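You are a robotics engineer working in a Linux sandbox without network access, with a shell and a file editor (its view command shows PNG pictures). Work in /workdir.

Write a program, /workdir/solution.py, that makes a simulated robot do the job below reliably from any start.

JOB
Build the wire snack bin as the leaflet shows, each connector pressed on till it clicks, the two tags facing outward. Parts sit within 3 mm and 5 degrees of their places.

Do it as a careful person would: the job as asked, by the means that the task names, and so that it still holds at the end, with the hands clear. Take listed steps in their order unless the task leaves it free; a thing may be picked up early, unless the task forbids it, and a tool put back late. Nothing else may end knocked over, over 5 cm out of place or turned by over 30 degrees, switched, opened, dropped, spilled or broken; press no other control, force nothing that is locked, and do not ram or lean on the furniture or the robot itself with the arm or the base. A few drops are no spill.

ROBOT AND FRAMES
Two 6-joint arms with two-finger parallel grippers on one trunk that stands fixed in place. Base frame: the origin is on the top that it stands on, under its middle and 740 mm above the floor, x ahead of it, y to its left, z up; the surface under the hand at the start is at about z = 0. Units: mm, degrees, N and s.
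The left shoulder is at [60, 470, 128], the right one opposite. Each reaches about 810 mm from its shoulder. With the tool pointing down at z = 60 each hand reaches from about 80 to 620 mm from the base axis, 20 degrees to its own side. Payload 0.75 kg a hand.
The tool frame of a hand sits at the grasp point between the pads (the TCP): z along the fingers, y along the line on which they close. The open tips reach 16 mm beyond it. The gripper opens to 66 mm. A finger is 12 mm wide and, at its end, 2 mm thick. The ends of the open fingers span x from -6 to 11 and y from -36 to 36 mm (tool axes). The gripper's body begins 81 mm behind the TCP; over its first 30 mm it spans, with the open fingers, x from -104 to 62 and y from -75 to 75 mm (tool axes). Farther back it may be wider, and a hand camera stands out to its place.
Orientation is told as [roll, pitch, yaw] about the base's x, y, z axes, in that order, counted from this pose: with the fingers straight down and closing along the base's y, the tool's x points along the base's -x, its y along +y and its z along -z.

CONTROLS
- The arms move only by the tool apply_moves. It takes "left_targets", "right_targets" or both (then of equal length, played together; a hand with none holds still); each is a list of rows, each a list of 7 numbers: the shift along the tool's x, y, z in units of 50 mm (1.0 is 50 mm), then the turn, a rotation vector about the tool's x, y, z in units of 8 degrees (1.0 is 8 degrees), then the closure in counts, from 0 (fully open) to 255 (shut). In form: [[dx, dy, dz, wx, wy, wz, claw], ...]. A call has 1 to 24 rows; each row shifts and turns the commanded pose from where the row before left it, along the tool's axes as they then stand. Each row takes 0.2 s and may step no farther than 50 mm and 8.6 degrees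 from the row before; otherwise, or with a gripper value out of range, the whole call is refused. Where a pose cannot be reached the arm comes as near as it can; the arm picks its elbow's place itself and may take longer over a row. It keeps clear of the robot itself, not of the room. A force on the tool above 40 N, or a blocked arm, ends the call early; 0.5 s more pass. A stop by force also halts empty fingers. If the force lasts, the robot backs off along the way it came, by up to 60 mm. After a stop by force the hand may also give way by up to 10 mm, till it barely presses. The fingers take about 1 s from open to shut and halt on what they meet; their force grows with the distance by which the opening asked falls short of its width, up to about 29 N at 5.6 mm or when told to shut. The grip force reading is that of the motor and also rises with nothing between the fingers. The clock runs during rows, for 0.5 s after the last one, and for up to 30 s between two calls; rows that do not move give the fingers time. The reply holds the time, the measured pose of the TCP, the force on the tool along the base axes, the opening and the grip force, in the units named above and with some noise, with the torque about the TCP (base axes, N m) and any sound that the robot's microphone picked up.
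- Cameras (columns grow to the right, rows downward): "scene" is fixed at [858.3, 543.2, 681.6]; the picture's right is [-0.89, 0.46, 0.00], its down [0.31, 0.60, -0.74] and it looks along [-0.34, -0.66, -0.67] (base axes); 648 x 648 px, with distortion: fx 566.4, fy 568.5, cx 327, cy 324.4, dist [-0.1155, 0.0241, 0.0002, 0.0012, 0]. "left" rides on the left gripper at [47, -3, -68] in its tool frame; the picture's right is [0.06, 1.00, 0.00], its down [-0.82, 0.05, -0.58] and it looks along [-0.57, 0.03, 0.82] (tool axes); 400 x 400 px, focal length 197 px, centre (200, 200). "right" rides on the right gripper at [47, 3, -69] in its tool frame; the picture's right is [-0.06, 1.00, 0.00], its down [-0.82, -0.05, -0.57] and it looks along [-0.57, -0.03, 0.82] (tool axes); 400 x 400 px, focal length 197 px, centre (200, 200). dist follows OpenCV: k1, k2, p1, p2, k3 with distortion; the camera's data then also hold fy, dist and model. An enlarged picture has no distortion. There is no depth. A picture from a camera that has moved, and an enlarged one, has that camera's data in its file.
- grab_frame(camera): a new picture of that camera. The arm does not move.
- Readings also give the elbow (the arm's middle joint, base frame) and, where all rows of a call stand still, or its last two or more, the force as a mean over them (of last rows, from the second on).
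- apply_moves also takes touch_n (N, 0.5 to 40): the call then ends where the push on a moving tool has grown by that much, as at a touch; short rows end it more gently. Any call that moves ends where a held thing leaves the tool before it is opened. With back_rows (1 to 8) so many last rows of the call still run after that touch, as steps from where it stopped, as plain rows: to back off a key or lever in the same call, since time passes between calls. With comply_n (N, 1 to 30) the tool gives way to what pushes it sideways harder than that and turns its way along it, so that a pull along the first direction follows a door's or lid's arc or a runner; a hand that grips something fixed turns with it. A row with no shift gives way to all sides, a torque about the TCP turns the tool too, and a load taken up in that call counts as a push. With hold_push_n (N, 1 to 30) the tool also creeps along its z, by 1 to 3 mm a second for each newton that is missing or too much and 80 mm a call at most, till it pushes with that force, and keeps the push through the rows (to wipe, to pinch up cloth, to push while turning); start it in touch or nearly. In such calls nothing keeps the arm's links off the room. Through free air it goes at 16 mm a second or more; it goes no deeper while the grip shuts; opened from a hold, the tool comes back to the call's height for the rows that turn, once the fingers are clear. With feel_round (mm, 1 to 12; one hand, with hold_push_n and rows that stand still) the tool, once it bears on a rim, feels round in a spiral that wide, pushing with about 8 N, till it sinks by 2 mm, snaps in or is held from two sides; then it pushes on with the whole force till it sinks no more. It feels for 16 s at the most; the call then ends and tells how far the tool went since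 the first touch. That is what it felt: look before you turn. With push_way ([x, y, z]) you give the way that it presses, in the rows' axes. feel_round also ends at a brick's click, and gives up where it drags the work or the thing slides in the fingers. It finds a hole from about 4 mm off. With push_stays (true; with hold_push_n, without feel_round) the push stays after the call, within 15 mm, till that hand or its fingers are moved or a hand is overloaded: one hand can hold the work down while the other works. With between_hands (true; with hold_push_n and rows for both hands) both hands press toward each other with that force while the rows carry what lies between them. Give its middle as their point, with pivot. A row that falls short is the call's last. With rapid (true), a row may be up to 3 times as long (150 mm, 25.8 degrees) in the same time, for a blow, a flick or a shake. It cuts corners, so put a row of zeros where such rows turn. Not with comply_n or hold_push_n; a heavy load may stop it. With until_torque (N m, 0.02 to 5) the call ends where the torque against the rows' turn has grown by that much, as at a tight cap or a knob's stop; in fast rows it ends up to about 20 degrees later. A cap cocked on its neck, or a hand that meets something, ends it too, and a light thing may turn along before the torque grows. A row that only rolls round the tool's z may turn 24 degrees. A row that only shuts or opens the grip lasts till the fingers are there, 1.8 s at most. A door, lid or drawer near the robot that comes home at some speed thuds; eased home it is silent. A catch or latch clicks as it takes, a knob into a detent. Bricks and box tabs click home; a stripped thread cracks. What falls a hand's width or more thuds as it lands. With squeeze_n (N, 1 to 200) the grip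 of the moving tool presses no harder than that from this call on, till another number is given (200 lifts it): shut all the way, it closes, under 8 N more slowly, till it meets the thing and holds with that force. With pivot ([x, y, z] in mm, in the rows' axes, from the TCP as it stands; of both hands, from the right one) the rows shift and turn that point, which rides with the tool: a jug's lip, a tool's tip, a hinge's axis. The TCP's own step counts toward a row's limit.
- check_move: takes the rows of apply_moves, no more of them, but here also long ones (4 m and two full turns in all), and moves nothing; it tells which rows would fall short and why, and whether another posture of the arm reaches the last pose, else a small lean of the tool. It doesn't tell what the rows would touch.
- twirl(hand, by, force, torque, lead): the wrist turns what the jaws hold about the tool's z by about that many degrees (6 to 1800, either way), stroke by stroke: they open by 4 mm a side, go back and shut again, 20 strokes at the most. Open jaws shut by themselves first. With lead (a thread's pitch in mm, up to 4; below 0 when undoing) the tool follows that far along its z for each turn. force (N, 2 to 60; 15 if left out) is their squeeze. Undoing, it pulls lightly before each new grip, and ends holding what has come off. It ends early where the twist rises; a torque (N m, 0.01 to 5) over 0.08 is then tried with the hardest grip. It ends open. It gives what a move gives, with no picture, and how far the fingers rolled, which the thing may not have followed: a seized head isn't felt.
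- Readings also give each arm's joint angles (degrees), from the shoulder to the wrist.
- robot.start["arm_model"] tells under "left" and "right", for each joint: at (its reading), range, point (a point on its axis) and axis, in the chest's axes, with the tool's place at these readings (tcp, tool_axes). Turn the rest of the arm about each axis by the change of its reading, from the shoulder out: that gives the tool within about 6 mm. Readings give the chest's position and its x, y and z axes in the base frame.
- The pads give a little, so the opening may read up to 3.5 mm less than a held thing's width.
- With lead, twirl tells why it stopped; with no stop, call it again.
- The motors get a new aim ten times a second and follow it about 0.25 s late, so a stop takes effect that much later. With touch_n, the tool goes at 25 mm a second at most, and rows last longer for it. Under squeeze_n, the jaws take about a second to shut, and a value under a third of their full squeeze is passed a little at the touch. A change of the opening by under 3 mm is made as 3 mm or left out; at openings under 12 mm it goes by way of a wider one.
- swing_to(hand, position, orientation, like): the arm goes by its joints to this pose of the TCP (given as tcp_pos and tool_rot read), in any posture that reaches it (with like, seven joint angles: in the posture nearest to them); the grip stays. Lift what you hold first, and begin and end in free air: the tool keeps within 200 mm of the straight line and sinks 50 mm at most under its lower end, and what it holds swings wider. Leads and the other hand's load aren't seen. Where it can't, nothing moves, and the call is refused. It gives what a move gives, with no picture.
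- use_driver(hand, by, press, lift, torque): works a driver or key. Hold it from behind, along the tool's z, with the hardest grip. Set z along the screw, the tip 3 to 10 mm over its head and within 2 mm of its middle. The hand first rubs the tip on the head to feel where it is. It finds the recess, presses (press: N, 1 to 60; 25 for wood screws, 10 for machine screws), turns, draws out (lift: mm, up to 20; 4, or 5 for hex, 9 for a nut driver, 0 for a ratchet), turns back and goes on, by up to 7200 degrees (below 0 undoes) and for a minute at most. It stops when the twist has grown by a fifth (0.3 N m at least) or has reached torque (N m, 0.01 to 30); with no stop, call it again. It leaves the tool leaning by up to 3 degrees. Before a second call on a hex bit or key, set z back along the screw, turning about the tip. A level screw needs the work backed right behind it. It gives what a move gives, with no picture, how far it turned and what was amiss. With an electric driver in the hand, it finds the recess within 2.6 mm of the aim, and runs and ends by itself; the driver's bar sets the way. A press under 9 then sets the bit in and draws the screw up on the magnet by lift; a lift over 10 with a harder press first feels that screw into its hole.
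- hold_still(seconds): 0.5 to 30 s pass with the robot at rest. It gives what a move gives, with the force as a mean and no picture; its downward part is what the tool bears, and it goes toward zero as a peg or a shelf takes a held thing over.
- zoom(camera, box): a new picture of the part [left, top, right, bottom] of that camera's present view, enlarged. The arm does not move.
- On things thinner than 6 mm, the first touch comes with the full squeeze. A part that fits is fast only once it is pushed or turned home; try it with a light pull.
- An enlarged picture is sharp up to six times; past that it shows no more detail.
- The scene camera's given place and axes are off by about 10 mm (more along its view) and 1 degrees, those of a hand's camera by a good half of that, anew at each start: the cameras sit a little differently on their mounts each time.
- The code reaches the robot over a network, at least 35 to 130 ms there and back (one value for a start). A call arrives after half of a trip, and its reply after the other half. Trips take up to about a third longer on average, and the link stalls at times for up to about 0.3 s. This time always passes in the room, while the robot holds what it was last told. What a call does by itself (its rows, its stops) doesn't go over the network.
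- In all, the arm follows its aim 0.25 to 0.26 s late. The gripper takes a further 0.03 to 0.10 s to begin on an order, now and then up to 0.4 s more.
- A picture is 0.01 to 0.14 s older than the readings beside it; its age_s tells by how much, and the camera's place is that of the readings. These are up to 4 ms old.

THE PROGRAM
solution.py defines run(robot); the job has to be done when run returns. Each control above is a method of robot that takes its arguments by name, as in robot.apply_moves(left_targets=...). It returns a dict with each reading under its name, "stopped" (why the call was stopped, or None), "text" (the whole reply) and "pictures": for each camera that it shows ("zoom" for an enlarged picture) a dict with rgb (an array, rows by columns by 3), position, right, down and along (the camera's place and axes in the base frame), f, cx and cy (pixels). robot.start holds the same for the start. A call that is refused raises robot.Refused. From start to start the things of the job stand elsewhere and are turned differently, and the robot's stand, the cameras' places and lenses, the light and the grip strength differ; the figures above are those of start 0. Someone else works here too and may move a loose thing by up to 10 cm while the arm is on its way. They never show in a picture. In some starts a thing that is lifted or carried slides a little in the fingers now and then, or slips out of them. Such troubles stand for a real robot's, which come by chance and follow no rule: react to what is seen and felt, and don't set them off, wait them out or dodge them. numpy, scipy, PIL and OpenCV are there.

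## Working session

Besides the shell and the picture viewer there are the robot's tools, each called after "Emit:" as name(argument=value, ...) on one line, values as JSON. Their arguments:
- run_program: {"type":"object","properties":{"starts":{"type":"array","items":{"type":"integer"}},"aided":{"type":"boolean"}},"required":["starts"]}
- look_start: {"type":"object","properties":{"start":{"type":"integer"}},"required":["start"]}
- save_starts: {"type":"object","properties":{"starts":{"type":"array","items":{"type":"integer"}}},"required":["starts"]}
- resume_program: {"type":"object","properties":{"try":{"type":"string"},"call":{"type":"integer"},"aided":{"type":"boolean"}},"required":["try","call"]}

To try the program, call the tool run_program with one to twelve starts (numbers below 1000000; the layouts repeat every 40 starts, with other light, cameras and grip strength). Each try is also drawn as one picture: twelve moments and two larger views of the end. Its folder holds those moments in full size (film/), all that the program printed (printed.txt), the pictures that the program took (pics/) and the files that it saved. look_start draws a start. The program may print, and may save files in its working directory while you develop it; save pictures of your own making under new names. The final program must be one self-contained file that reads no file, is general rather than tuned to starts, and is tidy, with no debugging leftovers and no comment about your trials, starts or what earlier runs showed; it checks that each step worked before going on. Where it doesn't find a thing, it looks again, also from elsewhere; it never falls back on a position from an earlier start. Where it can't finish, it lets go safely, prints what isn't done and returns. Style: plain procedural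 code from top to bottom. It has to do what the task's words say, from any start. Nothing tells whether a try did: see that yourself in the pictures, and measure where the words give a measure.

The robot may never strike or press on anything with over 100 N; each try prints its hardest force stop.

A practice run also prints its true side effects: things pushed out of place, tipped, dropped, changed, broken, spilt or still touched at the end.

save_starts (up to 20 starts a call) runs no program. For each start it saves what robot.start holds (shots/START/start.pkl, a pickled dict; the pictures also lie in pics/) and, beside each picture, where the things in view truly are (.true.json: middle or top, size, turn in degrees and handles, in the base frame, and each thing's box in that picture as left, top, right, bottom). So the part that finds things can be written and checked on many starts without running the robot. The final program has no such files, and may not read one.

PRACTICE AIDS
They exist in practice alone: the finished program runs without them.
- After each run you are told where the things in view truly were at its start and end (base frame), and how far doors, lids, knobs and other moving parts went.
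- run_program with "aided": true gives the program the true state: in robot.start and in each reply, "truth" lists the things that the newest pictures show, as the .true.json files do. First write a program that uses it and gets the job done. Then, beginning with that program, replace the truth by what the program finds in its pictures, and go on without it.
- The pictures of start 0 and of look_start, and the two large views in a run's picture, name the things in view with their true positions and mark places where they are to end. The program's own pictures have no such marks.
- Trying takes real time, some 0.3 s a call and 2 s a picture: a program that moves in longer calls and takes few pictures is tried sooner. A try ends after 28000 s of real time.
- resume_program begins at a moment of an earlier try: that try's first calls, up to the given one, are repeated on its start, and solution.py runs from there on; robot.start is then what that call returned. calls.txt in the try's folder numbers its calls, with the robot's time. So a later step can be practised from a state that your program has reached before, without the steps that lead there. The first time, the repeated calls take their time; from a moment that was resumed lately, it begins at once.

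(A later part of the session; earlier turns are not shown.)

```bash
cd /workdir && cat src/a_geom.py src/b_parts.py
```

```text
"""Builds the wire snack bin: seven grids into the floor, six connectors on top, two tags on the front.

Lengths are in mm, angles in degrees, poses are 4 x 4 matrices in the base frame.
"""
import itertools
import math
from types import SimpleNamespace

import cv2
import numpy as np
from scipy.optimize import least_squares
from scipy.sparse import coo_matrix
from scipy.sparse.csgraph import dijkstra
from scipy.spatial.distance import cdist
from scipy.spatial.transform import Rotation

# ------------------------------------------------------------------ poses

EX, EY, EZ = np.eye(3)
ORIGIN = np.zeros(3)
TOOL_DOWN = np.diag([-1.0, 1.0, -1.0])
TO_RADIANS = np.array([1, 1, 1, math.pi / 180, math.pi / 180, math.pi / 180])


def length(v):
    return np.linalg.norm(v, axis=-1)


def unit(v):
    v = np.asarray(v, float)
    return v / np.maximum(length(v), 1e-9)[..., None]


def about(axis, degrees):
    """Rotation about axis 0, 1 or 2; several angles give several matrices."""
    angle = np.radians(degrees)
    R = np.zeros(np.shape(angle) + (3, 3))
    i, j = (axis + 1) % 3, (axis + 2) % 3
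    R[..., axis, axis] = 1
    R[..., i, i] = R[..., j, j] = np.cos(angle)
    R[..., j, i] = np.sin(angle)
    R[..., i, j] = -R[..., j, i]
    return R


def turn(vector):
    """Rotation matrix of a rotation vector in radians."""
    return cv2.Rodrigues(np.array(vector, float))[0]


def turn_vector(R):
    return Rotation.from_matrix(R).as_rotvec()


def pose(R=np.eye(3), p=ORIGIN):
    T = np.zeros(np.broadcast_shapes(np.shape(R)[:-2], np.shape(p)[:-1]) + (4, 4))
    T[..., :3, :3], T[..., :3, 3], T[..., 3, 3] = R, p, 1
    return T


def shift(x=0.0, y=0.0, z=0.0):
    return pose(p=(x, y, z))


def spin(axis, degrees):
    return pose(about(axis, degrees))


def inverse(T):
    R = np.swapaxes(T[..., :3, :3], -1, -2)
    return pose(R, -(R @ T[..., :3, 3:])[..., 0])


def carry(T, points):
    """Points moved by a pose, or by each of several poses."""
    moved = np.asarray(points, float) @ np.swapaxes(T[..., :3, :3], -1, -2)
    return moved + (T[..., None, :3, 3] if np.ndim(points) > 1 else T[..., :3, 3])


def nudge(step):
    """Pose of a step: shift in mm, then rotation vector in radians."""
    return pose(turn(step[3:]), step[:3])


def step_of(T):
    return np.concatenate([T[..., :3, 3], turn_vector(T[..., :3, :3])], axis=-1)


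def apart(A, B):
    """Distance and angle between two poses."""
    step = step_of(inverse(A) @ B)
    return length(step[..., :3]), np.degrees(length(step[..., 3:]))


def blend(A, B, share):
    step = turn_vector(A[:3, :3].T @ B[:3, :3])
    return pose(A[:3, :3] @ turn(step * share), A[:3, 3] + share * (B[:3, 3] - A[:3, 3]))


def bearing(v):
    return np.degrees(np.arctan2(v[..., 1], v[..., 0]))


def tool_pose(p, heading, tilt):
    """Fingers at p, pointing down and by `tilt` toward `heading`."""
    return pose(about(2, heading) @ about(1, -np.asarray(tilt)) @ TOOL_DOWN, p)


def every(*values):
    """All combinations of the given values, one array for each."""
    return [axis.ravel() for axis in np.meshgrid(*values, indexing="ij")]


# ------------------------------------------------------------------ the arms' build

SIDES = ("left", "right")
SIGN = {"left": -1.0, "right": 1.0}
SHOULDER = {"left": np.array([60.0, 470.0, 128.2]), "right": np.array([60.0, -470.0, 128.2])}
UPPER_ARM = np.array([60.0, 0.0, 300.0])
FOREARM, HAND = 300.0, 199.7
JOINT_LOW = np.array([-120.0, -70.0, 30.0, -130.0, 14.0, -168.0])
JOINT_HIGH = np.array([120.0, 65.0, 150.0, 130.0, 120.0, 168.0])


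def chain(side, q):
    """Tool pose, and a point and the axis of each joint, at the joint angles q."""
    s = SIGN[side]
    waist = about(2, s * q[..., 0])
    elbow = SHOULDER[side] + waist @ about(1, q[..., 1]) @ UPPER_ARM
    forearm = waist @ about(1, q[..., 1] + q[..., 2])
    wrist = elbow + FOREARM * forearm[..., 2]
    rolled = forearm @ about(2, s * q[..., 3])
    R = rolled @ about(1, q[..., 4]) @ about(2, s * q[..., 5])
    shoulder = np.broadcast_to(SHOULDER[side], elbow.shape)
    points = np.stack([shoulder, shoulder, elbow, wrist, wrist, wrist], axis=-2)
    axes = np.stack([s * waist[..., 2], waist[..., 1], waist[..., 1], s * forearm[..., 2], rolled[..., 1],
                     s * R[..., 2]], axis=-2)
    return pose(R, wrist + HAND * R[..., 2]), points, axes


def forward(side, q):
    return chain(side, q)[0]


def jacobian(side, q):
    """Motion of the TCP (base axes; mm, radians) for a radian of each joint."""
    T, points, axes = chain(side, q)
    return np.vstack([np.cross(axes, T[:3, 3] - points).T, axes.T])


def joints_for(side, T, like=None):
    """Joint angles for a tool pose, elbow up; NaN where it is too far."""
    s = SIGN[side]
    w = T[..., :3, 3] - HAND * T[..., :3, 2] - SHOULDER[side]
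    upper = length(UPPER_ARM)
    cosine = (length(w) ** 2 - upper ** 2 - FOREARM ** 2) / (2 * upper * FOREARM)
    bend, kink = np.arccos(np.where(np.abs(cosine) > 1, np.nan, cosine)), math.atan2(UPPER_ARM[0], UPPER_ARM[2])
    lean = np.arctan2(length(w[..., :2]), w[..., 2]) - np.arctan2(FOREARM * np.sin(bend), upper + FOREARM * cosine)
    waist, shoulder, elbow = bearing(w), np.degrees(lean - kink), np.degrees(bend + kink)
    M = np.swapaxes(about(2, waist) @ about(1, shoulder + elbow), -1, -2) @ T[..., :3, :3]
    pitch = np.degrees(np.arccos(np.clip(M[..., 2, 2], -1, 1)))
    q = np.stack([s * waist, shoulder, elbow, s * bearing(M[..., 2]), pitch,
                  s * bearing(M[..., 2, :] * [-1, 1, 1])], axis=-1)
    if like is not None:
        q[..., 3::2] += 360 * np.round((like[3::2] - q[..., 3::2]) / 360)
    return q


def posture_cost(q):
    """Infinite beyond the joints' working range; high near its ends and with the arm stretched out."""
    room_left = np.minimum(q - JOINT_LOW, JOINT_HIGH - q)
    cost = (np.maximum(1 - room_left / [20, 20, 30, 40, 25, 25], 0) ** 2) @ [1, 1, 4, 1, 2, 1]
    return np.where((room_left > 0).all(axis=-1), cost + np.abs(q[..., 5]) / 400, np.inf)


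def finger_balls():
    """One finger as balls (x, y, z, radius), y counted from its pad."""
    balls = []
    for z in (14.5, 11, 7, 2, -4, -11, -19, -28, -39, -52, -67):
        back = 16 - z
        inner, outer = 0.096 * back, np.interp(back, (0, 46, 71), (2, 21, 26))
        radius = max((outer - inner) / 2, 1.4)
        low, high = -min(6 + 0.38 * back, 34) + radius, min(6 + 0.31 * back, 29) - radius
        count = math.ceil((high - low) / max(4.5, 1.3 * radius)) + 1
        balls += [(x, inner + radius, z, radius) for x in np.linspace(low, high, count)]
    return np.array(balls)


FINGER = finger_balls()
PALM = np.array([(x, y, -94, 15.5) for x in (-23, -3, 17) for y in np.linspace(-63, 63, 7)]
                + [(-10, 0, -125, 35), (-10, 0, -160, 35), (-95, 0, -122, 33), (-55, 0, -110, 20),
                   (50, 0, -88, 16), (36, 0, -100, 14)])


def hand_balls(opening):
    finger = FINGER + [0, opening / 2, 0, 0]
    return np.vstack([finger, finger * [1, -1, 1, 1], PALM])


def moved_balls(T, balls):
    centres = carry(T, balls[..., :3])
    return np.concatenate([centres, np.broadcast_to(balls[..., 3:], centres.shape[:-1] + (1,))], axis=-1)


def arm_balls(side, q, hand):
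    """The whole arm as balls: first those of `hand` (tool frame), then forearm and upper arm."""
    T, points, _ = chain(side, q)
    shoulder, elbow, wrist = points[..., 1:2, :], points[..., 2:3, :], points[..., 3:4, :]
    shares = np.linspace(0, 1, 7, endpoint=False)[:, None]
    links = np.concatenate([wrist + shares * (elbow - wrist), elbow + shares * (shoulder - elbow)], axis=-2)
    radii = np.broadcast_to(np.minimum(44 + 3 * np.arange(14.0), 60)[:, None], links.shape[:-1] + (1,))
    return np.concatenate([moved_balls(T, hand), np.concatenate([links, radii], axis=-1)], axis=-2)

# ------------------------------------------------------------------ the things on the table
# A shape has solids (to keep clear of), wires (dark lines: two ends and a radius), marks (points on
# wires and edges that pictures are matched to) and balls (its bulk while it is carried).

AT, ALONG, FACE_A, FACE_B, RADIUS, OUTLINE = slice(0, 3), slice(3, 6), slice(6, 9), slice(9, 12), 12, 13
BOARD_TOP = 9.0
FEET = [(x, y) for x in (-125.0, 0.0, 125.0) for y in (-62.5, 62.5)]
SQUARE_TURNS = np.array([spin(1, a) @ spin(2, b) for a in (0, 90, 180, 270) for b in (0, 180)])


def solid(centre, half, is_round=False, opaque=True, R=np.eye(3)):
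    return SimpleNamespace(pose=pose(R, centre), half=np.array(half, float), is_round=is_round, opaque=opaque)


def moved_wires(T, wires):
    return np.hstack([carry(T, wires[:, :3]), carry(T, wires[:, 3:6]), wires[:, 6:]])


def moved_marks(T, marks):
    turned = (marks[:, 3:12].reshape(-1, 3) @ T[:3, :3].T).reshape(-1, 9)
    return np.hstack([carry(T, marks[:, AT]), turned, marks[:, 12:]])


def wire_marks(wires):
    shares = [(cell + part) / 5 for cell in range(5) for part in (0.27, 0.5, 0.73)]
    return [[*(w[:3] + share * (w[3:6] - w[:3])), *unit(w[3:6] - w[:3]), *[0] * 6, w[6], 0]
            for w in wires for share in shares]


def box_marks(box, spacing, outline=False):
    marks = []
    for axis, a, b in itertools.product(range(3), (-1, 1), (-1, 1)):
        along, first, second = np.roll(np.eye(3), -axis, axis=0)
        count = math.ceil(2 * box.half[axis] / spacing)
        for share in (np.arange(count) + 0.5) * 2 / count - 1:
            point = box.pose[:3, 3] + box.half * (share * along + a * first + b * second)
            marks.append([*point, *along, *(a * first), *(b * second), 0, outline])
    return marks


def connector_marks():
    marks = []
    for angle in np.arange(0, 360, 7.5):
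        out, around, _ = about(2, angle).T
        marks.append([*(17.7 * out + 9.7 * EZ), *around, *EZ, *out, 0, 0])
        if 20 < angle % 90 < 70:
            marks.append([*(18 * out - 10 * EZ), *around, *-EZ, *out, 0, 0])
        marks += [[*(18 * out + z * EZ), *EZ, *about(2, angle - 3.75)[:, 0], *about(2, angle + 3.75)[:, 0], 0, 1]
                  for z in (-7, -3.5, 0, 3.5, 7)]
        if angle % 90 == 0:
            marks += [[*(17.85 * out + y * around + z * EZ), *EZ, *out, *out, 0, 0]
                      for y in (-2.3, 2.3) for z in (-4, -2, 0, 2, 3.5)]
            marks += [[*(18 * out + y * around + 5 * EZ), *around, *out, *out, 0, 0] for y in (-0.8, 0.8)]
            marks += [[*(r * out + y * around - 10 * EZ), *out, *-EZ, *-EZ, 0, 0] for y in (-2.6, 2.6) for r in (6, 9, 12, 15)]
    return marks


def shape(solids, wires=np.zeros((0, 7)), marks=(), balls=(), alike=(np.eye(4),)):
    """`alike` lists the turns that leave the shape as it is."""
    return SimpleNamespace(solids=solids, wires=wires, marks=np.array(wire_marks(wires) + list(marks), float),
                           balls=np.array(balls, float), alike=np.array(alike))


def make_shapes():
    lines = np.linspace(-56, 56, 6)
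    grid = np.array([[*ends, 2 if abs(at) > 50 else 1] for at in lines
                     for ends in ((at, 0, -56, at, 0, 56), (-56, 0, at, 56, 0, at))], float)
    fine = np.linspace(-56, 56, 21)
    grid_balls = [(x, 0, z, 2) for i, x in enumerate(fine) for k, z in enumerate(fine)
                  if i % 20 == 0 or k % 20 == 0 or i % 4 == k % 4 == 0]
    floor = np.vstack([moved_wires(pose(about(0, 90), (x, 0, 2)), grid) for x in (-62.5, 62.5)])
    leaning = pose(about(1, -30.5), (0, 0, 1))
    panels = np.array([(0, y, low, 0, y, low + 130, 0.4) for y in np.linspace(-202, 202, 5) for low in (7, 137)]
                      + [(0, y, z, 0, y + 202, z, 0.4) for y in (-202, 0) for z in (7, 137, 267)], float)
    board = solid((0, 0, BOARD_TOP / 2), (128, 88.5, BOARD_TOP / 2))
    fins = [solid((-98, y, 27.5), (2, 26.5, 18.5)) for y in (-45, 45)]
    rack = solid((0, 0, BOARD_TOP / 2), (139.5, 75, BOARD_TOP / 2))
    tag = [solid((0, 0, 15.5), (22, 5.5, 5.5)), solid((0, -4, -5.5), (22, 1.5, 15.5)), solid((0, 4, 2), (22, 1.5, 8))]
    tag_balls = [(x, y, z, 1.5) for x in np.linspace(-20.5, 20.5, 7)
                 for y, low in ((-4, -19.5), (4, -4.5)) for z in np.linspace(low, 19.5, 6)]
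    rim = [(*about(2, angle)[:2, 0] * 15, z, 3) for angle in range(0, 360, 20) for z in (-7, 0, 7)]
    return {
        "grid": shape([solid(ORIGIN, (58, 2, 58), opaque=False)], grid, balls=grid_balls, alike=SQUARE_TURNS),
        "floor": shape([solid((0, 0, 2), (121, 58, 2), opaque=False)]
                       + [solid((x, y, 10), (18, 18, 10), is_round=True) for x, y in FEET], floor,
                       balls=[(x, y, 19, 18) for x in np.linspace(-125, 125, 11) for y in (-62.5, -21, 21, 62.5)]),
        "connector": shape([solid(ORIGIN, (18, 18, 10), is_round=True)], marks=connector_marks(),
                           balls=rim + [(0, 0, 0, 10)], alike=spin(2, (0, 90, 180, 270))),
        "tag": shape(tag, marks=[mark for box in tag for mark in box_marks(box, 4, True)], balls=tag_balls),
        "rack": shape([rack] + [solid((0, y, 19), (135, 7, 10)) for y in (-56, 56)], marks=box_marks(rack, 25, True)),
        "board": shape([board] + fins, marks=box_marks(board, 16, True) + [mark for fin in fins for mark in box_marks(fin, 9)
                                                             if mark[2] > BOARD_TOP + 1]),
        "leaflet": shape([solid(carry(leaning, (-25, 0, 148)), (25, 211, 150), R=leaning[:3, :3]),
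                          solid((-135, 0, 55), (60, 211, 55))], moved_wires(leaning, panels)),
    }


SHAPES = make_shapes()
LETTERING = solid((0, -5.5, -5.5), (18, 0.2, 4))
RACK_SLOTS = np.array([pose(about(2, 90), (37.0 * place, 0, 67)) for place in range(-3, 4)])
HOOKS = np.array([pose(about(2, way), (-98, y, 36)) for y in (-45, 45) for way in (-90, 90)])  # tags on the board's fins
PARTS = ("grid", "connector", "tag")


def new_seat(stage, kind, place, word=None):
    return SimpleNamespace(stage=stage, kind=kind, place=place, word=word)


# The seats by the leaflet's steps. Their places are in the floor's frame, the front toward -y.
WORDS = ("sweet", "salty")
SEATS = ([new_seat(2, "grid", shift(x, 62.5, 63)) for x in (-62.5, 62.5)]
         + [new_seat(3, "grid", shift(x, 0, 63) @ spin(2, 90)) for x in (0, -125, 125)]
         + [new_seat(4, "grid", shift(x, -62.5, 63)) for x in (-62.5, 62.5)]
         + [new_seat(5, "connector", shift(x, y, 116)) for x, y in FEET]
         + [new_seat(6, "tag", shift(x, -62.5, 111), word) for x, word in zip((-62.5, 62.5), WORDS)])


def new_thing(kind, T, word=None, base=None):
    """`base` is the thing that it is fitted to and moves with, `word` is what a tag says."""
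    return SimpleNamespace(kind=kind, shape=SHAPES[kind], pose=T, word=word, base=base, seat=None, clicked=False, presses=0)


def things_of(room, kind):
    return [thing for thing in room.things if thing.kind == kind]


def missing(room, kind):
    return len(things_of(room, kind)) < sum(seat.kind == kind for seat in SEATS)


def part_on(room, seat):
    return next((thing for thing in room.things if thing.seat is seat), None)


def holder_of(room, thing):
    return next((arm for arm in room.arms.values() if arm.held is thing), None)


def move_thing(room, thing, T):
    change = T @ inverse(thing.pose)
    for part in room.things:
        if part.base is thing:
            part.pose = change @ part.pose
    thing.pose = T


def others(room, *things):
    return [thing for thing in room.things if all(thing is not left_out for left_out in things)]


def forget(room, thing):
    """Notes that a part has to be looked for."""
    log("FORGET", thing.kind, brief(thing.pose))
    room.things = others(room, thing)
    room.lost_at.append(thing.pose[:3, 3] * [1, 1, 0])


def solids_of(things, opaque_only=False):
    """The robot's post and the things' solids as arrays: poses, half sizes, roundness."""
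    listed = [(thing.pose @ s.pose, s.half, s.is_round) for thing in things for s in thing.shape.solids
              if s.opaque or not opaque_only]
    return [np.array(column) for column in zip((shift(z=900), (30, 30, 900), True), *listed)]


def gaps(solids, balls, plenty=60.0, table=True):
    """The gap between each ball and the nearest solid or the table."""
    flat = balls.reshape(-1, 4)
    gap = np.minimum(flat[:, 2] - flat[:, 3], plenty) if table else np.full(len(flat), float(plenty))
    reach = cdist(solids[0][:, :3, 3], flat[:, :3]) - flat[:, 3]
    for T, half, is_round, away in zip(*solids, reach):
        near = np.flatnonzero(away < np.linalg.norm(half) + gap)
        if len(near):
            local = np.abs((flat[near, :3] - T[:3, 3]) @ T[:3, :3])
            if is_round:
                local[:, 0], local[:, 1] = length(local[:, :2]), 0
            beyond = local - half
            distance = length(np.maximum(beyond, 0)) + np.minimum(beyond.max(axis=1), 0)
            gap[near] = np.minimum(gap[near], distance - flat[near, 3])
    return gap.reshape(balls.shape[:-1])
```

```bash
cd /workdir && cat src/c_arm.py src/e_path.py
```

```text
# ------------------------------------------------------------------ moving the arms
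# arm.q holds the true joint angles (reading plus calibrated offset), arm.aim the angles commanded.

STIFFNESS = np.radians([130.0, 250.0, 230.0, 70.0, 70.0, 70.0])  # N m for a degree
FULL_OPENING = 66.0


class Setback(Exception):
    """A step did not work; the text says what was amiss."""


def read_pose(reply, side):
    turned = Rotation.from_euler("xyz", reply[side + "_tool_rot"], degrees=True)
    return pose(turned.as_matrix() @ TOOL_DOWN, reply[side + "_tcp_pos"])


def camera_pose(picture):
    u, _, vt = np.linalg.svd(np.array([picture["right"], picture["down"], picture["along"]], float).T)
    return pose(u @ vt, picture["position"])


def new_arm(start, side):
    tool = read_pose(start, side)
    mount = inverse(tool) @ camera_pose(start["pictures"][side])
    read = joints_for(side, tool, np.delete(start[side + "_joint angles"], 2))
    return SimpleNamespace(side=side, offset=np.zeros(6), q=read, tool=tool, aim=read, slack=np.zeros(6),
                           told_mount=mount, mount=mount, opening=FULL_OPENING, width=FULL_OPENING,
                           force=np.zeros(3), held=None, grip=None)


def take_in(room, reply):
    """Notes a reply's readings; what a hand holds goes with it."""
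    for side, arm in room.arms.items():
        like = np.delete(reply[side + "_joint angles"], 2)
        read = joints_for(side, read_pose(reply, side), like)
        if not np.abs(read - like).max() < 3:
            read = like
        arm.q = read + arm.offset
        arm.tool = forward(side, arm.q)
        arm.width = reply[side + "_gripper_width"]
        arm.force = np.array(reply.get(side + "_mean force", reply[side + "_ft_force"]))
        if arm.held is not None:
            arm.held.pose = arm.tool @ arm.grip
    room.clicks += any(sound in reply["text"].lower() for sound in ("snap", "click"))


def give(side, q):
    """How far each joint sags under the arm's weight, and how far friction lets it lag, in degrees."""
    sag = 0.0028 * np.linalg.norm((chain(side, q)[1][3] - SHOULDER[side])[:2])
    return np.array([0, sag, 0.45, 0, 0, 0]), np.array([0.15, 0.25 + 0.5 * sag, 0.27, 0.1, 0.15, 0.12])


def aim_for(arm, q, slack):
    sag, lag = give(arm.side, q)
    return q - arm.offset - sag + slack * lag


def strain(arm):
    """The part of the command that neither sag nor friction accounts for."""
    return arm.aim - aim_for(arm, arm.q, arm.slack)


def resync(room, arm):
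    """Makes the robot's commanded pose and ours the same again, where the arm now stands."""
    arm.aim, arm.slack = aim_for(arm, arm.q, 0), np.zeros(6)
    T = forward(arm.side, arm.aim)
    angles = Rotation.from_matrix(T[:3, :3] @ TOOL_DOWN).as_euler("xyz", degrees=True)
    try:
        take_in(room, room.robot.swing_to(hand=arm.side, position=T[:3, 3].tolist(), orientation=angles.tolist(),
                                          like=np.insert(arm.aim, 2, 0).tolist()))
    except room.robot.Refused:
        arm.aim = arm.q - arm.offset


def play(room, arm, aims, rest=1):
    """Sends the command through a list of joint angles, then lets `rest` rows pass."""
    claw = float(round(255 * (1 - arm.opening / FULL_OPENING)))
    rows, before, start = [], arm.q, arm.aim
    for aim in aims:
        line = forward(arm.side, np.linspace(arm.aim, aim, 13))
        far, wide = apart(line[:-1], line[1:])
        count = math.ceil(max(12 * far.max() / 40, 12 * wide.max() / 8, np.abs(aim - arm.aim).max() / 9, 0.5))
        line = forward(arm.side, np.linspace(arm.aim, aim, count + 1))
        steps = step_of(inverse(line[:-1]) @ line[1:]) / TO_RADIANS / [50, 50, 50, 8, 8, 8]
        rows += [step + [claw] for step in steps.tolist()]
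        arm.aim = aim
    rows += [[0.0] * 6 + [claw]] * rest
    for first in range(0, len(rows), 24):
        reply = room.robot.apply_moves(**{arm.side + "_targets": rows[first:first + 24]})
        take_in(room, reply)
        if reply["stopped"]:
            resync(room, arm)
            raise Setback(f"the {arm.side} arm was stopped: {reply['stopped']}")
    taken_up = (arm.aim - start) - (arm.q - before)
    arm.slack = np.clip(arm.slack + taken_up / give(arm.side, arm.q)[1], -1, 1)


def follow(room, arm, path, keep=1.0, rest=1):
    """Leads the arm through true joint angles, making up for sag and friction.
    With keep = 1 the error that is left over from the last move is made up for as well."""
    extra, slack, last, aims = keep * strain(arm), arm.slack, arm.q, []
    for q in path:
        way = q - last
        slack = slack + (np.sign(way) - slack) * np.minimum(np.abs(way) / 0.08, np.where(np.abs(way) > 1, 1, 0.75))
        aims.append(aim_for(arm, q, slack) + extra)
        last = q
    before = arm.q
    play(room, arm, aims, rest)
    arm.slack = np.where(np.abs(arm.q - before) > 0.5, slack, arm.slack)


def line_to(arm, T):
    """Joint angles along the straight line from the tool's pose to T."""
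    far, wide = apart(arm.tool, T)
    count = math.ceil(max(far / 20, wide / 6, 0.5))
    path = [joints_for(arm.side, blend(arm.tool, T, (i + 1) / count), arm.q) for i in range(count)]
    if np.isnan(path).any():
        raise Setback(f"the {arm.side} arm cannot reach that far")
    return path


def glide(room, arm, T, rest=1):
    path = line_to(arm, T)
    follow(room, arm, path, keep=1.0 if len(path) < 3 else 0.0, rest=rest)


def miss(arm, T, point):
    """From where the tool-frame `point` is to where it would be with the tool at T."""
    return carry(T, point) - carry(arm.tool, point)


def settle(room, arm, T, way, point=(0, 0, 0), across=0.6, along=2.0, tries=7):
    """Corrects the pose till the tool-frame `point` is within `across` mm of the line through its goal."""
    for _ in range(tries):
        off = miss(arm, T, point)
        if np.linalg.norm(np.cross(off, way)) < across and abs(off @ way) < along and apart(arm.tool, T)[1] < 0.6:
            return
        glide(room, arm, T)


def stretch(arm, since):
    """How far (base axes, mm) the command has run ahead of the tool since the strain was `since`."""
    return jacobian(arm.side, arm.q)[:3] @ np.radians(strain(arm) - since)


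def ease_to(room, arm, T, way, point=(0, 0, 0), step=3.0, near=0.7, limit=9.0):
    """Goes to T along `way` in short, corrected steps, till it is there or held up; gives the mm still to go."""
    free = strain(arm)
    for _ in range(int(miss(arm, T, point) @ way / step) + 9):
        left = miss(arm, T, point) @ way
        if left < near or np.linalg.norm(stretch(arm, free)) > limit:
            break
        glide(room, arm, shift(*(-way * max(left - step, 0))) @ T)
    return miss(arm, T, point) @ way


def relax(room, arm):
    """Takes the push off whatever the tool bears on."""
    play(room, arm, [aim_for(arm, arm.q, 0)])
    arm.slack = np.zeros(6)


def push(room, arm, T, force):
    """One step toward pushing with `force` (base axes, N), the tool turned as in T."""
    J = jacobian(arm.side, arm.q)
    lacking = force + arm.force
    lacking *= min(1.0, 5.0 / max(np.linalg.norm(lacking), 1e-6))
    twist = np.concatenate([np.zeros(3), turn_vector(T[:3, :3] @ arm.tool[:3, :3].T)])
    change = J[:3].T @ lacking / 1000 / STIFFNESS + 0.7 * np.degrees(np.linalg.solve(J, twist))
    play(room, arm, [arm.aim + change], rest=2)


def set_fingers(room, arm, opening):
    rows = 2 + math.ceil(abs(opening - arm.width) / 13)
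    arm.opening = opening
    play(room, arm, [], rest=rows)

# ------------------------------------------------------------------ ways through the air


def other_arm(room, arm):
    return room.arms["left" if arm.side == "right" else "right"]


def bulk(arm):
    """The hand and what it holds, as balls in the tool frame."""
    if arm.held is None:
        return hand_balls(max(arm.width, arm.opening))
    return np.vstack([hand_balls(arm.width), moved_balls(arm.grip, arm.held.shape.balls)])


def robot_balls(arm):
    return arm_balls(arm.side, arm.q, hand_balls(arm.width))


def gap_between(balls, theirs):
    """The gap between each of the balls and the nearest of `theirs`."""
    gap = (cdist(balls.reshape(-1, 4)[:, :3], theirs[:, :3]) - theirs[:, 3]).min(axis=1)
    return gap.reshape(balls.shape[:-1]) - balls[..., 3]


def clearance(room, arm, q, hand, leave_out=(), with_other_arm=True):
    """The least gap between the arm, at each of the joint angles q, and everything else."""
    balls = arm_balls(arm.side, q, hand)
    gap = gaps(solids_of(others(room, arm.held, *leave_out)), balls)
    if with_other_arm:
        gap = np.minimum(gap, gap_between(balls, robot_balls(other_arm(room, arm))))
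    return gap.min(axis=-1)


def lifted(side, q):
    """q itself and postures above it or nearer to the shoulder, to be passed on the way."""
    T = forward(side, q)
    inward = unit((SHOULDER[side] - T[:3, 3]) * [1, 1, 0])
    steps = [up * EZ + back * inward for up, back in ((50, 0), (40, 60), (130, 0), (130, 80))]
    options = np.vstack([joints_for(side, pose(p=steps) @ T, q), q + np.outer([15, 32], [0, -1, 0.3, 0, 0, 0])])
    return [q] + list(options[np.isfinite(posture_cost(options))])


def spare_room(room, arm, route, hand):
    """By how much the route keeps the distance that is asked of it, and its least gap."""
    path = [route[0]]
    for a, b in zip(route, route[1:]):
        path += list(np.linspace(a, b, 2 + int(np.abs(b - a) @ [10, 10, 8, 4, 4, 2.5] / 14))[1:])
    path = np.array(path)
    gap = clearance(room, arm, path, hand)
    gone = np.r_[0, np.cumsum(length(np.diff(forward(arm.side, path)[:, :3, 3], axis=0)))]
    asked = np.minimum(np.minimum(gap[0] + 0.2 * gone, gap[-1] + 0.2 * (gone[-1] - gone)) - 3, room.margin)
    return (gap - asked).min(), gap.min() - min(gap[0], gap[-1], 12)


def travel(room, arm, goal, opening=0.0):
    """Takes the arm to the joint angles `goal`, clear of everything; it arrives with the fingers that far open."""
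    arm.opening = min(arm.opening, opening)
    hand, start = bulk(arm), arm.q
    if np.isnan(goal).any() or clearance(room, arm, goal, hand) < -1.5:
        raise Setback(f"there is no room for the {arm.side} arm")
    routes = [[start, a, b, goal] for a in lifted(arm.side, start) for b in lifted(arm.side, goal)]
    routes.sort(key=lambda route: (np.abs(np.diff(route, axis=0)) @ [1, 1, 1, 0.2, 0.2, 0.1]).sum())
    for _ in range(120):
        route = routes[room.chance.integers(len(routes))][:4]
        share = room.chance.uniform(0.1, 0.9, 6)
        detour = route[1] + share * (route[2] - route[1]) + room.chance.normal(0, [12, 12, 12, 25, 20, 30])
        routes.append([start, route[1], np.clip(detour, JOINT_LOW, JOINT_HIGH), route[-1 if len(route) < 4 else 2], goal])
    best = (-10.0, None)
    for route in routes:
        spare, least = spare_room(room, arm, route, hand)
        if spare > best[0] and least > -3.5:
            best = (spare, route)
        if best[0] >= 0:
            break
    if best[1] is None:
        raise Setback(f"there is no free way for the {arm.side} arm")
    route = [q for q, before in zip(best[1][1:], best[1]) if np.abs(q - before).max() > 1e-6]
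    log("travel", arm.side, len(route), "spare", best[0], "goal", goal, brief(forward(arm.side, goal)))
    follow(room, arm, route, keep=0)
    if arm.opening < opening and arm.held is None:
        set_fingers(room, arm, opening)


def camera_at(point, heading, slant, roll, distance):
    """A camera that looks at the point from that distance, `slant` from straight down."""
    R = about(2, heading) @ about(1, -np.asarray(slant)) @ np.array([-EY, -EX, -EZ]).T @ about(2, roll)
    return pose(R @ about(0, -12), point - R[..., 2] * np.asarray(distance)[..., None])


def viewpoints(room, arm, point, near, far, count=900):
    """Joint angles, in free air and well away from the other arm, from which the hand's camera faces the point."""
    heading, slant, roll, distance = room.chance.uniform([-100, 10, -130, near], [100, 68, 130, far], (count, 4)).T
    eyes = camera_at(point, bearing(point - SHOULDER[arm.side]) + heading, slant, roll, distance)
    q, hand = joints_for(arm.side, eyes @ inverse(arm.mount)), hand_balls(FULL_OPENING)
    q = q[posture_cost(q) < 1.5][:300]
    if len(q):
        aloof = gap_between(arm_balls(arm.side, q, hand), robot_balls(other_arm(room, arm))).min(axis=1) > 80
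        q = q[aloof & (clearance(room, arm, q, hand, with_other_arm=False) > room.margin + 5)]
    return q


def park(room, arm):
    """Takes the arm to its own side, from where its camera sees the middle of the table."""
    place = np.array([350, -500 * SIGN[arm.side], 290])
    goal = joints_for(arm.side, tool_pose(place, 68 * SIGN[arm.side], 40))
    if np.abs(arm.q - goal).max() > 4:
        travel(room, arm, goal, FULL_OPENING)
        resync(room, arm)
```

```bash
cd /workdir && cat src/d_see.py
```

```text
# ------------------------------------------------------------------ pictures

WORK_MIDDLE, WORK_HALF = np.array([480.0, 30.0, 0.0]), np.array([260.0, 540.0])  # the table within reach
TURNS = 12  # directions in which lines are looked for
DARK = math.log(55 + 12)  # a wire does not show against anything darker
RESTING = (15, 15, 0.6, 0.2, 0.2, 8)  # doubt (mm, degrees) about the pose of a thing that stands on the table
IN_RACK, LOOSE = (2, 2, 1, 2, 1, 1), (8, 8, 8, 6, 6, 6)


def eye_of(room, camera):
    return room.scene_pose if camera == "scene" else room.arms[camera].tool @ room.arms[camera].mount


def new_view(room, camera, picture):
    """A picture with its camera's true pose, and the robot as it stood in it."""
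    rgb = cv2.GaussianBlur(picture["rgb"].astype(np.float32), (0, 0), 0.7)
    T = eye_of(room, camera)
    robot = np.vstack([robot_balls(arm) for arm in room.arms.values()])
    robot = robot[length(robot[:, :3] - T[:3, 3]) > robot[:, 3] + 8]
    view = SimpleNamespace(camera=camera, rgb=rgb, logs=np.log(rgb + 12), gray=np.log(rgb.mean(axis=2) + 12),
                           taken_at=T, pose=T, doubt=np.array([1, 1, 1, 0.1, 0.1, 0.1]) * (2 if camera == "scene" else 1), f=picture["f"],
                           centre=np.array([picture["cx"], picture["cy"]]) - 0.5, size=len(rgb), robot=robot, maps={})
    if camera not in room.white:
        room.white[camera] = table_colour(view)
    view.white = room.white[camera]
    return view


def look(room, camera, middle, half):
    """An enlarged picture of what lies within `half` mm of a point."""
    lens = room.lenses[camera]
    local = carry(inverse(eye_of(room, camera)), middle)
    slope = local[:2] / max(local[2], 1)
    size, bend = len(lens["rgb"]), 1 + lens.get("dist", [0])[0] * min(slope @ slope, 1)
    reach = round(np.clip(lens["f"] * half * (1 + slope @ slope) / length(local), size / 12 + 0.5, size / 2 - 1))
    x, y = np.clip([lens["cx"], lens["cy"]] + lens["f"] * slope * bend, reach, size - reach).round().astype(int).tolist()
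    reply = room.robot.zoom(camera=camera, box=[x - reach, y - reach, x + reach, y + reach])
    return new_view(room, camera, reply["pictures"]["zoom"])


def table_colour(view):
    """The colour in which this camera shows the white table."""
    pixels = np.stack(np.meshgrid(*[np.linspace(2, view.size - 3, 50)] * 2), axis=-1)
    on_table = (np.abs(spot_at(view, pixels, 0) - WORK_MIDDLE)[..., :2] < 0.8 * WORK_HALF).all(axis=-1)
    colours = sample(view.rgb, pixels)[on_table | (on_table.sum() < 50)]
    return np.median(colours[colours.min(axis=1) >= np.percentile(colours.min(axis=1), 55)], axis=0)


def project(view, points):
    """Pixels of base-frame points, and how many pixels a mm spans there."""
    local = carry(inverse(view.pose), points)
    scale = view.f / np.maximum(local[..., 2], 1.0)
    return view.centre + local[..., :2] * scale[..., None], scale


def sample(image, pixels):
    return cv2.remap(image, pixels.astype(np.float32), None, cv2.INTER_LINEAR, borderMode=cv2.BORDER_REPLICATE)


def depths(solids, eye, rays, shrink=0.0):
    """How far along each ray from the eye each solid begins; infinite where the ray misses it."""
    poses, halves, is_round = solids
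    halves = halves[:, None] - shrink
    start, ray = carry(inverse(poses), eye)[:, None], rays @ poses[:, :3, :3] + 1e-9
    near, far = (-np.sign(ray) * halves - start) / ray, (np.sign(ray) * halves - start) / ray
    start, ray = start[is_round, :, :2], ray[is_round, :, :2]
    a, b = (ray ** 2).sum(-1), (ray * start).sum(-1)
    root = np.sqrt(np.maximum(b * b - a * ((start ** 2).sum(-1) - halves[is_round, :, 0] ** 2), 0))
    near[is_round, :, :2], far[is_round, :, :2] = ((-b - root) / a)[..., None], ((-b + root) / a)[..., None]
    near = np.maximum(np.maximum(near[..., 0], near[..., 1]), np.maximum(near[..., 2], 0))
    return np.where(near + 1e-3 < np.minimum(np.minimum(far[..., 0], far[..., 1]), far[..., 2]), near, np.inf)


def free_sight(eye, rays, solids, balls):
    """How far the eye sees along each ray before a solid or a ball is in the way."""
    to_ball = balls[:, :3] - eye
    ahead = to_ball @ rays.T
    grazed = (ahead > 0) & ((to_ball ** 2).sum(-1)[:, None] - ahead ** 2 < (balls[:, 3:] + 1.5) ** 2)
    return np.minimum(depths(solids, eye, rays, 0.6).min(axis=0), np.where(grazed, ahead, np.inf).min(axis=0))


def in_sight(eye, points, solids, balls):
    return free_sight(eye, unit(points - eye), solids, balls) > length(points - eye) - 1.5


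def rays_through(view, pixels):
    local = np.concatenate([(pixels - view.centre) / view.f, np.ones(pixels.shape[:-1] + (1,))], axis=-1)
    return unit(local) @ view.pose[:3, :3].T


def spot_at(view, pixels, height):
    """Where the rays through the pixels come down to that height."""
    rays = rays_through(view, pixels)
    return view.pose[:3, 3] + rays * ((height - view.pose[2, 3]) / np.minimum(rays[..., 2], -1e-3))[..., None]


def facing(eye, marks):
    """Which marks face the eye; marks of an outline count only where they are one."""
    toward = unit(eye[..., None, :] - marks[:, AT])
    a, b = (marks[:, FACE_A] * toward).sum(-1), (marks[:, FACE_B] * toward).sum(-1)
    flat = (marks[:, FACE_A] == marks[:, FACE_B]).all(axis=1)
    edge = np.where(marks[:, OUTLINE] > 0, a * b < 0, np.maximum(a, b) > np.where(flat, 0.3, 0.05))
    return (edge | (marks[:, RADIUS] > 0)) & (np.abs((marks[:, ALONG] * toward).sum(-1)) < 0.95)


def visible(view, marks, solids):
    pixels, _ = project(view, marks[:, AT])
    eye = view.pose[:3, 3]
    shown = facing(eye, marks) & (pixels > 4).all(axis=1) & (pixels < view.size - 5).all(axis=1)
    shown &= (marks[:, AT] - eye) @ view.pose[:3, 2] > 25
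    if shown.any():
        shown[shown] = in_sight(eye, marks[shown, AT], solids, view.robot)
    return shown


def wire_picture(view, wires):
    """For each pixel that a wire covers, how many pixels a mm spans on the nearest one."""
    stops = wires[:, None, :3] + np.linspace(0, 1, 6)[:, None] * (wires[:, None, 3:6] - wires[:, None, :3])
    pieces = np.stack([stops[:, :-1], stops[:, 1:]], axis=2).reshape(-1, 2, 3)
    ends, scale = project(view, pieces)
    aside = unit(ends[:, 1] - ends[:, 0])[:, None, ::-1] * [1, -1] * (np.repeat(wires[:, 6], 5)[:, None] * scale)[..., None]
    corners = np.concatenate([ends + aside, (ends - aside)[:, ::-1]], axis=1)
    shown = (scale.max(axis=1) < view.f / 20) & (corners.max(axis=1) > 0).all(axis=1) & (corners.min(axis=1) < view.size).all(axis=1)
    picture = np.zeros((view.size, view.size), np.float32)
    for piece in sorted(np.flatnonzero(shown), key=lambda piece: scale[piece, 0]):
        cv2.fillConvexPoly(picture, (16 * corners[piece]).astype(np.int32), float(scale[piece].mean()), shift=4)
    return picture


def lines_at(view, marks):
    """The marks in a picture: pixels, pixels for a mm, directions along, directions across (outward at an edge)."""
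    pixels, scale = project(view, marks[:, AT])
    along = unit(project(view, marks[:, AT] + marks[:, ALONG])[0] - pixels)
    across = along[:, ::-1] * [1, -1]
    outward = project(view, marks[:, AT] + marks[:, FACE_A] + marks[:, FACE_B])[0] - pixels
    return pixels, scale, along, across * np.where((across * outward).sum(1) < 0, -1, 1)[:, None]


def open_sides(view, marks, wires, reach):
    """On which sides a mark could show: no other wire is in front of it or within the reach of the search, and
    beside a wire it is light enough. An edge minds only the wires in front."""
    pixels, scale, _, across = lines_at(view, marks)
    away = (marks[:, RADIUS] * scale + 1.6)[:, None] + np.outer(0.6 * reach * scale, np.linspace(0, 1, 5))
    spots = np.round(pixels[:, None] + np.multiply.outer([-1, 1], away[..., None] * across[:, None])).reshape(-1, 5, 2)
    covered, light = (sample(image, spots).reshape(2, -1, 5).max(axis=2) for image in (wires, view.gray))
    in_front = sample(wires, np.round(pixels[None]))[0] * (view.f / scale - 14) < view.f
    return np.where(marks[:, RADIUS] > 0, (covered == 0) & (light > DARK) & in_front, (covered <= 0.97 * scale).all(axis=0))


def tint(view, word):
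    """How much each pixel has the colour of that tag, in light or shade; above 0.5 it is the tag's."""
    if word not in view.maps:
        red, green, blue = np.moveaxis(np.log(view.rgb / view.white + 0.03), 2, 0)
        if word == "sweet":
            strength = np.minimum(red - green, 0.8 * (red - green) + 1.3 * (blue - green)) - 0.2
        else:
            strength = green - blue - 1.3 * np.abs(red - green) - 0.24
        view.maps[word] = np.clip(0.5 + strength / 0.24, 0, 1).astype(np.float32)
    return view.maps[word]


def measure(view, marks, sides, reach, word):
    """Looks across each mark for its wire or edge. Gives the pixels found, the directions across and which count."""
    pixels, scale, along, across = lines_at(view, marks)
    shares = np.linspace(-1, 1, 25)
    span = np.maximum(reach * scale, 1.5)[:, None]
    gap = np.maximum(np.maximum(0.2 * scale, 0.8)[:, None], span / 12)

    def rise(image, offset):
        line = pixels[:, None] + across[:, None] * (span * shares + offset)[..., None]
        beside, step = (along * np.maximum(0.6 * scale, 1)[:, None])[:, None], (across * gap)[:, None]
        return sum(sample(image, line + k * beside + step) - sample(image, line + k * beside - step)
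                   for k in (-1, 0, 1)) / 3

    if word:
        strength = np.maximum(-rise(tint(view, word), 0), 0) / 3
    else:
        half = np.maximum(marks[:, RADIUS] * scale, 1.0)[:, None]
        flanks = np.maximum([-rise(view.gray, -half), rise(view.gray, half)], 0)
        dark = np.sqrt(np.where(sides[..., None], flanks, flanks[::-1]).prod(axis=0))
        strength = np.where(marks[:, RADIUS, None] > 0, dark, length(rise(view.logs, 0)) / 1.7)
    best = np.argmax(np.sqrt(strength) * np.exp(-0.4 * shares ** 2), axis=1)
    rows, peak = np.arange(len(best)), np.clip(best, 1, len(shares) - 2)
    for _ in range(3):
        peak = np.clip(peak + np.argmax([strength[rows, peak + k] for k in (-1, 0, 1)], axis=0) - 1, 1, len(shares) - 2)
    before, top, after = (strength[rows, peak + k] for k in (-1, 0, 1))
    fraction = np.clip(0.5 * (before - after) / np.minimum(before - 2 * top + after, -1e-9), -1, 1)
    found = pixels + across * span * (shares[peak] + fraction / 12)[:, None]
    return found, across, (top > 0.045) & (top >= before) & (top >= after)


def marks_of(room, thing, apart_from=()):
    """The marks of a thing and of the grids fitted to it, in its own frame."""
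    parts = [part for part in others(room, *apart_from) if part.base is thing and part.kind == "grid"]
    return np.vstack([thing.shape.marks] + [moved_marks(inverse(thing.pose) @ part.pose, part.shape.marks)
                                            for part in parts])


def observe(room, views, things, marks, reach):
    """What each view shows of each thing's marks."""
    scene = others(room, *things) + list(things)
    solids = solids_of(scene, opaque_only=True)
    wires = np.vstack([moved_wires(thing.pose, thing.shape.wires) for thing in scene])
    sightings = []
    for v, view in enumerate(views):
        covered = wire_picture(view, wires)
        for t, thing in enumerate(things):
            placed = moved_marks(thing.pose, marks[t])
            shown = np.flatnonzero(visible(view, placed, solids))
            sides = open_sides(view, placed[shown], covered, reach) if len(shown) else np.zeros((2, 0), bool)
            shown, sides = shown[sides.any(axis=0)], sides[:, sides.any(axis=0)]
            if len(shown):
                found, across, counts = measure(view, placed[shown], sides, reach, thing.word)
                sightings.append(SimpleNamespace(view=v, thing=t, points=marks[t][shown, AT], found=found,
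                                                 across=across, counts=counts))
    return sightings


def fit(room, views, things, doubts, reaches=(4, 2, 1)):
    """Moves the things, and the cameras as far as their poses are in doubt, till the marks lie on what the
    views show. The first camera counts the most. Gives for each thing how many marks show and which share fits."""
    marks = [marks_of(room, thing, things) for thing in things]
    doubts = [*doubts, 0.2 * views[0].doubt] + [view.doubt for view in views[1:]]
    stiffness = ((np.array(doubts) * TO_RADIANS) ** -2).ravel()
    first_poses = [thing.pose for thing in things]
    steps = np.array([np.zeros(6)] * len(things) + [step_of(inverse(view.taken_at) @ view.pose) for view in views])
    for reach in reaches:
        sightings = observe(room, views, things, marks, reach)
        for _ in range(4):
            H, b = np.diag(stiffness), -stiffness * steps.ravel()
            for seen in sightings:
                view, M = views[seen.view], inverse(views[seen.view].pose) @ things[seen.thing].pose
                local = carry(M, seen.points)
                scale = view.f / local[:, 2]
                error = ((seen.found - view.centre - local[:, :2] * scale[:, None]) * seen.across).sum(1)
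                pull = np.c_[seen.across, -(seen.across * local[:, :2]).sum(1) / local[:, 2]] * scale[:, None]
                own = pull @ M[:3, :3]
                J = np.c_[own, np.cross(seen.points, own), -pull, -np.cross(local, pull)]
                weight = seen.counts / (1 + (error / np.maximum(0.45 * reach * scale, 0.6)) ** 2) ** 2
                weight /= np.maximum(0.4, 0.3 * scale) ** 2
                at = np.r_[6 * seen.thing + np.arange(6), 6 * (len(things) + seen.view) + np.arange(6)]
                H[np.ix_(at, at)] += J.T @ (J * weight[:, None])
                b[at] += J.T @ (weight * error)
                seen.fits = seen.counts & (np.abs(error) < np.maximum(0.55 * scale, 0.7))
            steps += np.linalg.solve(H, b).reshape(-1, 6)
            for t, thing in sorted(enumerate(things), key=lambda pair: pair[1].base is not None):
                move_thing(room, thing, first_poses[t] @ nudge(steps[t]))
            for view, step in zip(views, steps[len(things):]):
                view.pose = view.taken_at @ nudge(step)
    fits = [np.concatenate([[]] + [seen.fits for seen in sightings if seen.thing == t]) for t in range(len(things))]
    return [(len(each), each.sum() / max(len(each), 1)) for each in fits]


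# ------------------------------------------------------------------ searching a picture


def line_maps(view, wires, scale):
    """For each direction, how strongly a dark wire (or else an edge) runs through or near each pixel."""
    key = (wires, round(2 * math.log2(scale)))
    if key not in view.maps:
        blur = max((1.2 if wires else 0.7) * scale, 0.6)
        image = cv2.GaussianBlur(view.gray if wires else view.logs, (0, 0), blur)
        orders = ((2, 0), (1, 1), (0, 2)) if wires else ((1, 0), (0, 1))
        slopes = [cv2.Sobel(image, cv2.CV_32F, *order) for order in orders]
        power = []
        for angle in np.arange(TURNS) * math.pi / TURNS:
            x, y = -math.sin(angle), math.cos(angle)
            if wires:
                power.append((x * x * slopes[0] + 2 * x * y * slopes[1] + y * y * slopes[2]) * (blur ** 2 + 1) / 0.5)
            else:
                power.append(np.sqrt(cv2.transform((x * slopes[0] + y * slopes[1]) ** 2, np.ones((1, 3))))
                             * math.hypot(blur, 1) / 1.6)
        maps = []
        for k in range(TURNS):
            lines = np.clip(power[k] - np.abs(power[k - TURNS // 2]), 0, 1)
            lines = cv2.GaussianBlur(lines, (0, 0), max(scale, 0.7))
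            maps.append((lines - 0.7 * cv2.blur(lines, (int(20 * scale) | 1,) * 2)).astype(np.float16))
        view.maps[key] = np.pad(np.array(maps)[:, 1:-1, 1:-1], ((0, 0), (1, 1), (1, 1)))
    return view.maps[key]


def map_cells(view, points, directions):
    """Direction, row and column under which the maps list lines through the points."""
    pixels, _ = project(view, points)
    ways = np.round(bearing(project(view, points + directions)[0] - pixels) * TURNS / 180).astype(int) % TURNS
    columns, rows = np.moveaxis(np.clip(np.round(pixels), 0, view.size - 1).astype(int), -1, 0)
    return ways, rows, columns


def line_strength(view, maps, points, directions):
    return maps[map_cells(view, points, directions)].astype(np.float32)


def best_pose(room, views, thing, poses):
    """The one among nearby poses at which the thing's marks meet the most lines."""
    solids, marks = solids_of(others(room, thing), opaque_only=True), thing.shape.marks
    total = np.zeros(len(poses))
    for view in views:
        eye = view.pose[:3, 3]
        shown = facing(carry(inverse(poses), eye), marks) & in_sight(eye, carry(thing.pose, marks[:, AT]), solids, view.robot)
        maps = line_maps(view, thing.kind == "grid", project(view, thing.pose[:3, 3])[1])
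        directions = marks[:, ALONG] @ np.swapaxes(poses[:, :3, :3], 1, 2)
        total += (line_strength(view, maps, carry(poses, marks[:, AT]), directions) * shown).sum(axis=1)
    return poses[np.argmax(total)]


def align(room, views, thing, reach=9.0):
    """Slides each picture till the thing's marks meet the most lines."""
    marks = moved_marks(thing.pose, marks_of(room, thing))
    x, y = every(*[np.arange(-reach, reach + 0.1, 0.75)] * 2)
    for view in views:
        shown = marks[visible(view, marks, solids_of(room.things, opaque_only=True))]
        slides, total = np.c_[x, y] @ view.pose[:3, :2].T, np.zeros(len(x))
        for wires in set(shown[:, RADIUS] > 0):
            some = shown[(shown[:, RADIUS] > 0) == wires]
            maps = line_maps(view, wires, np.median(project(view, some[:, AT])[1]))
            total += line_strength(view, maps, some[:, AT] - slides[:, None], some[:, ALONG]).sum(axis=1)
        view.pose = pose(p=slides[np.argmax((total + 1) * (1 - 0.012 * np.hypot(x, y)))]) @ view.pose


def locate(room, views, thing, doubt=RESTING):
    """Finds a thing that is a few millimetres from where it is thought to be, in the first camera's frame."""
    align(room, views, thing)
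    return fit(room, views, [thing], [doubt], (3, 2, 1.2))[0]


def sweep(view, marks, stances, middle, half, step, count, mask=None):
    """Slides the marks, in each of the given stances, over a part of the table; gives the best poses.
    With a mask, only poses count whose middle shows within it."""
    cells = np.ceil(np.array(half) / step).astype(int)
    pad = math.ceil(length(marks[:, AT]).max() / step) + 1
    x, y = (middle[i] + step * np.arange(-cells[i] - pad, cells[i] + pad + 1) for i in range(2))
    table = np.stack([*np.meshgrid(x, y, indexing="ij"), np.zeros((len(x), len(y)))], axis=-1)
    scale = project(view, np.array([middle[0], middle[1], 0]))[1]
    layers, scores, spots = {}, [], table[pad:-pad, pad:-pad]
    for stance in stances:
        placed = moved_marks(stance, marks)
        placed = placed[facing(view.pose[:3, 3] - [middle[0], middle[1], 0], placed)]
        heights = np.round(placed[:, 2] / step).astype(int)
        ways = np.round(placed[:, ALONG] * np.where(placed[:, ALONG] @ [1, 0.01, 3] < 0, -4, 4)[:, None]).astype(int)
        total = np.zeros(2 * cells + 1, np.float32)
        for (i, k), height, way, radius in zip(np.round(placed[:, :2] / step).astype(int) + pad, heights, ways,
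                                               placed[:, RADIUS]):
            key = (bool(radius > 0), height, *way)
            if key not in layers:
                layers[key] = line_strength(view, line_maps(view, key[0], scale), table + height * step * EZ, way / 4)
            total += layers[key][i:i + total.shape[0], k:k + total.shape[1]]
        if mask is not None:
            total *= sample(mask, project(view, spots + stance[:3, 3])[0])
        scores.append(total / max(len(placed), 1))
    scores, found = np.array(scores), []
    for _ in range(count):
        stance, i, k = np.unravel_index(np.argmax(scores), scores.shape)
        found.append(shift(*spots[i, k]) @ stances[stance])
        scores[:, length(spots - spots[i, k]) < 8 * step] = -1
    return found
```

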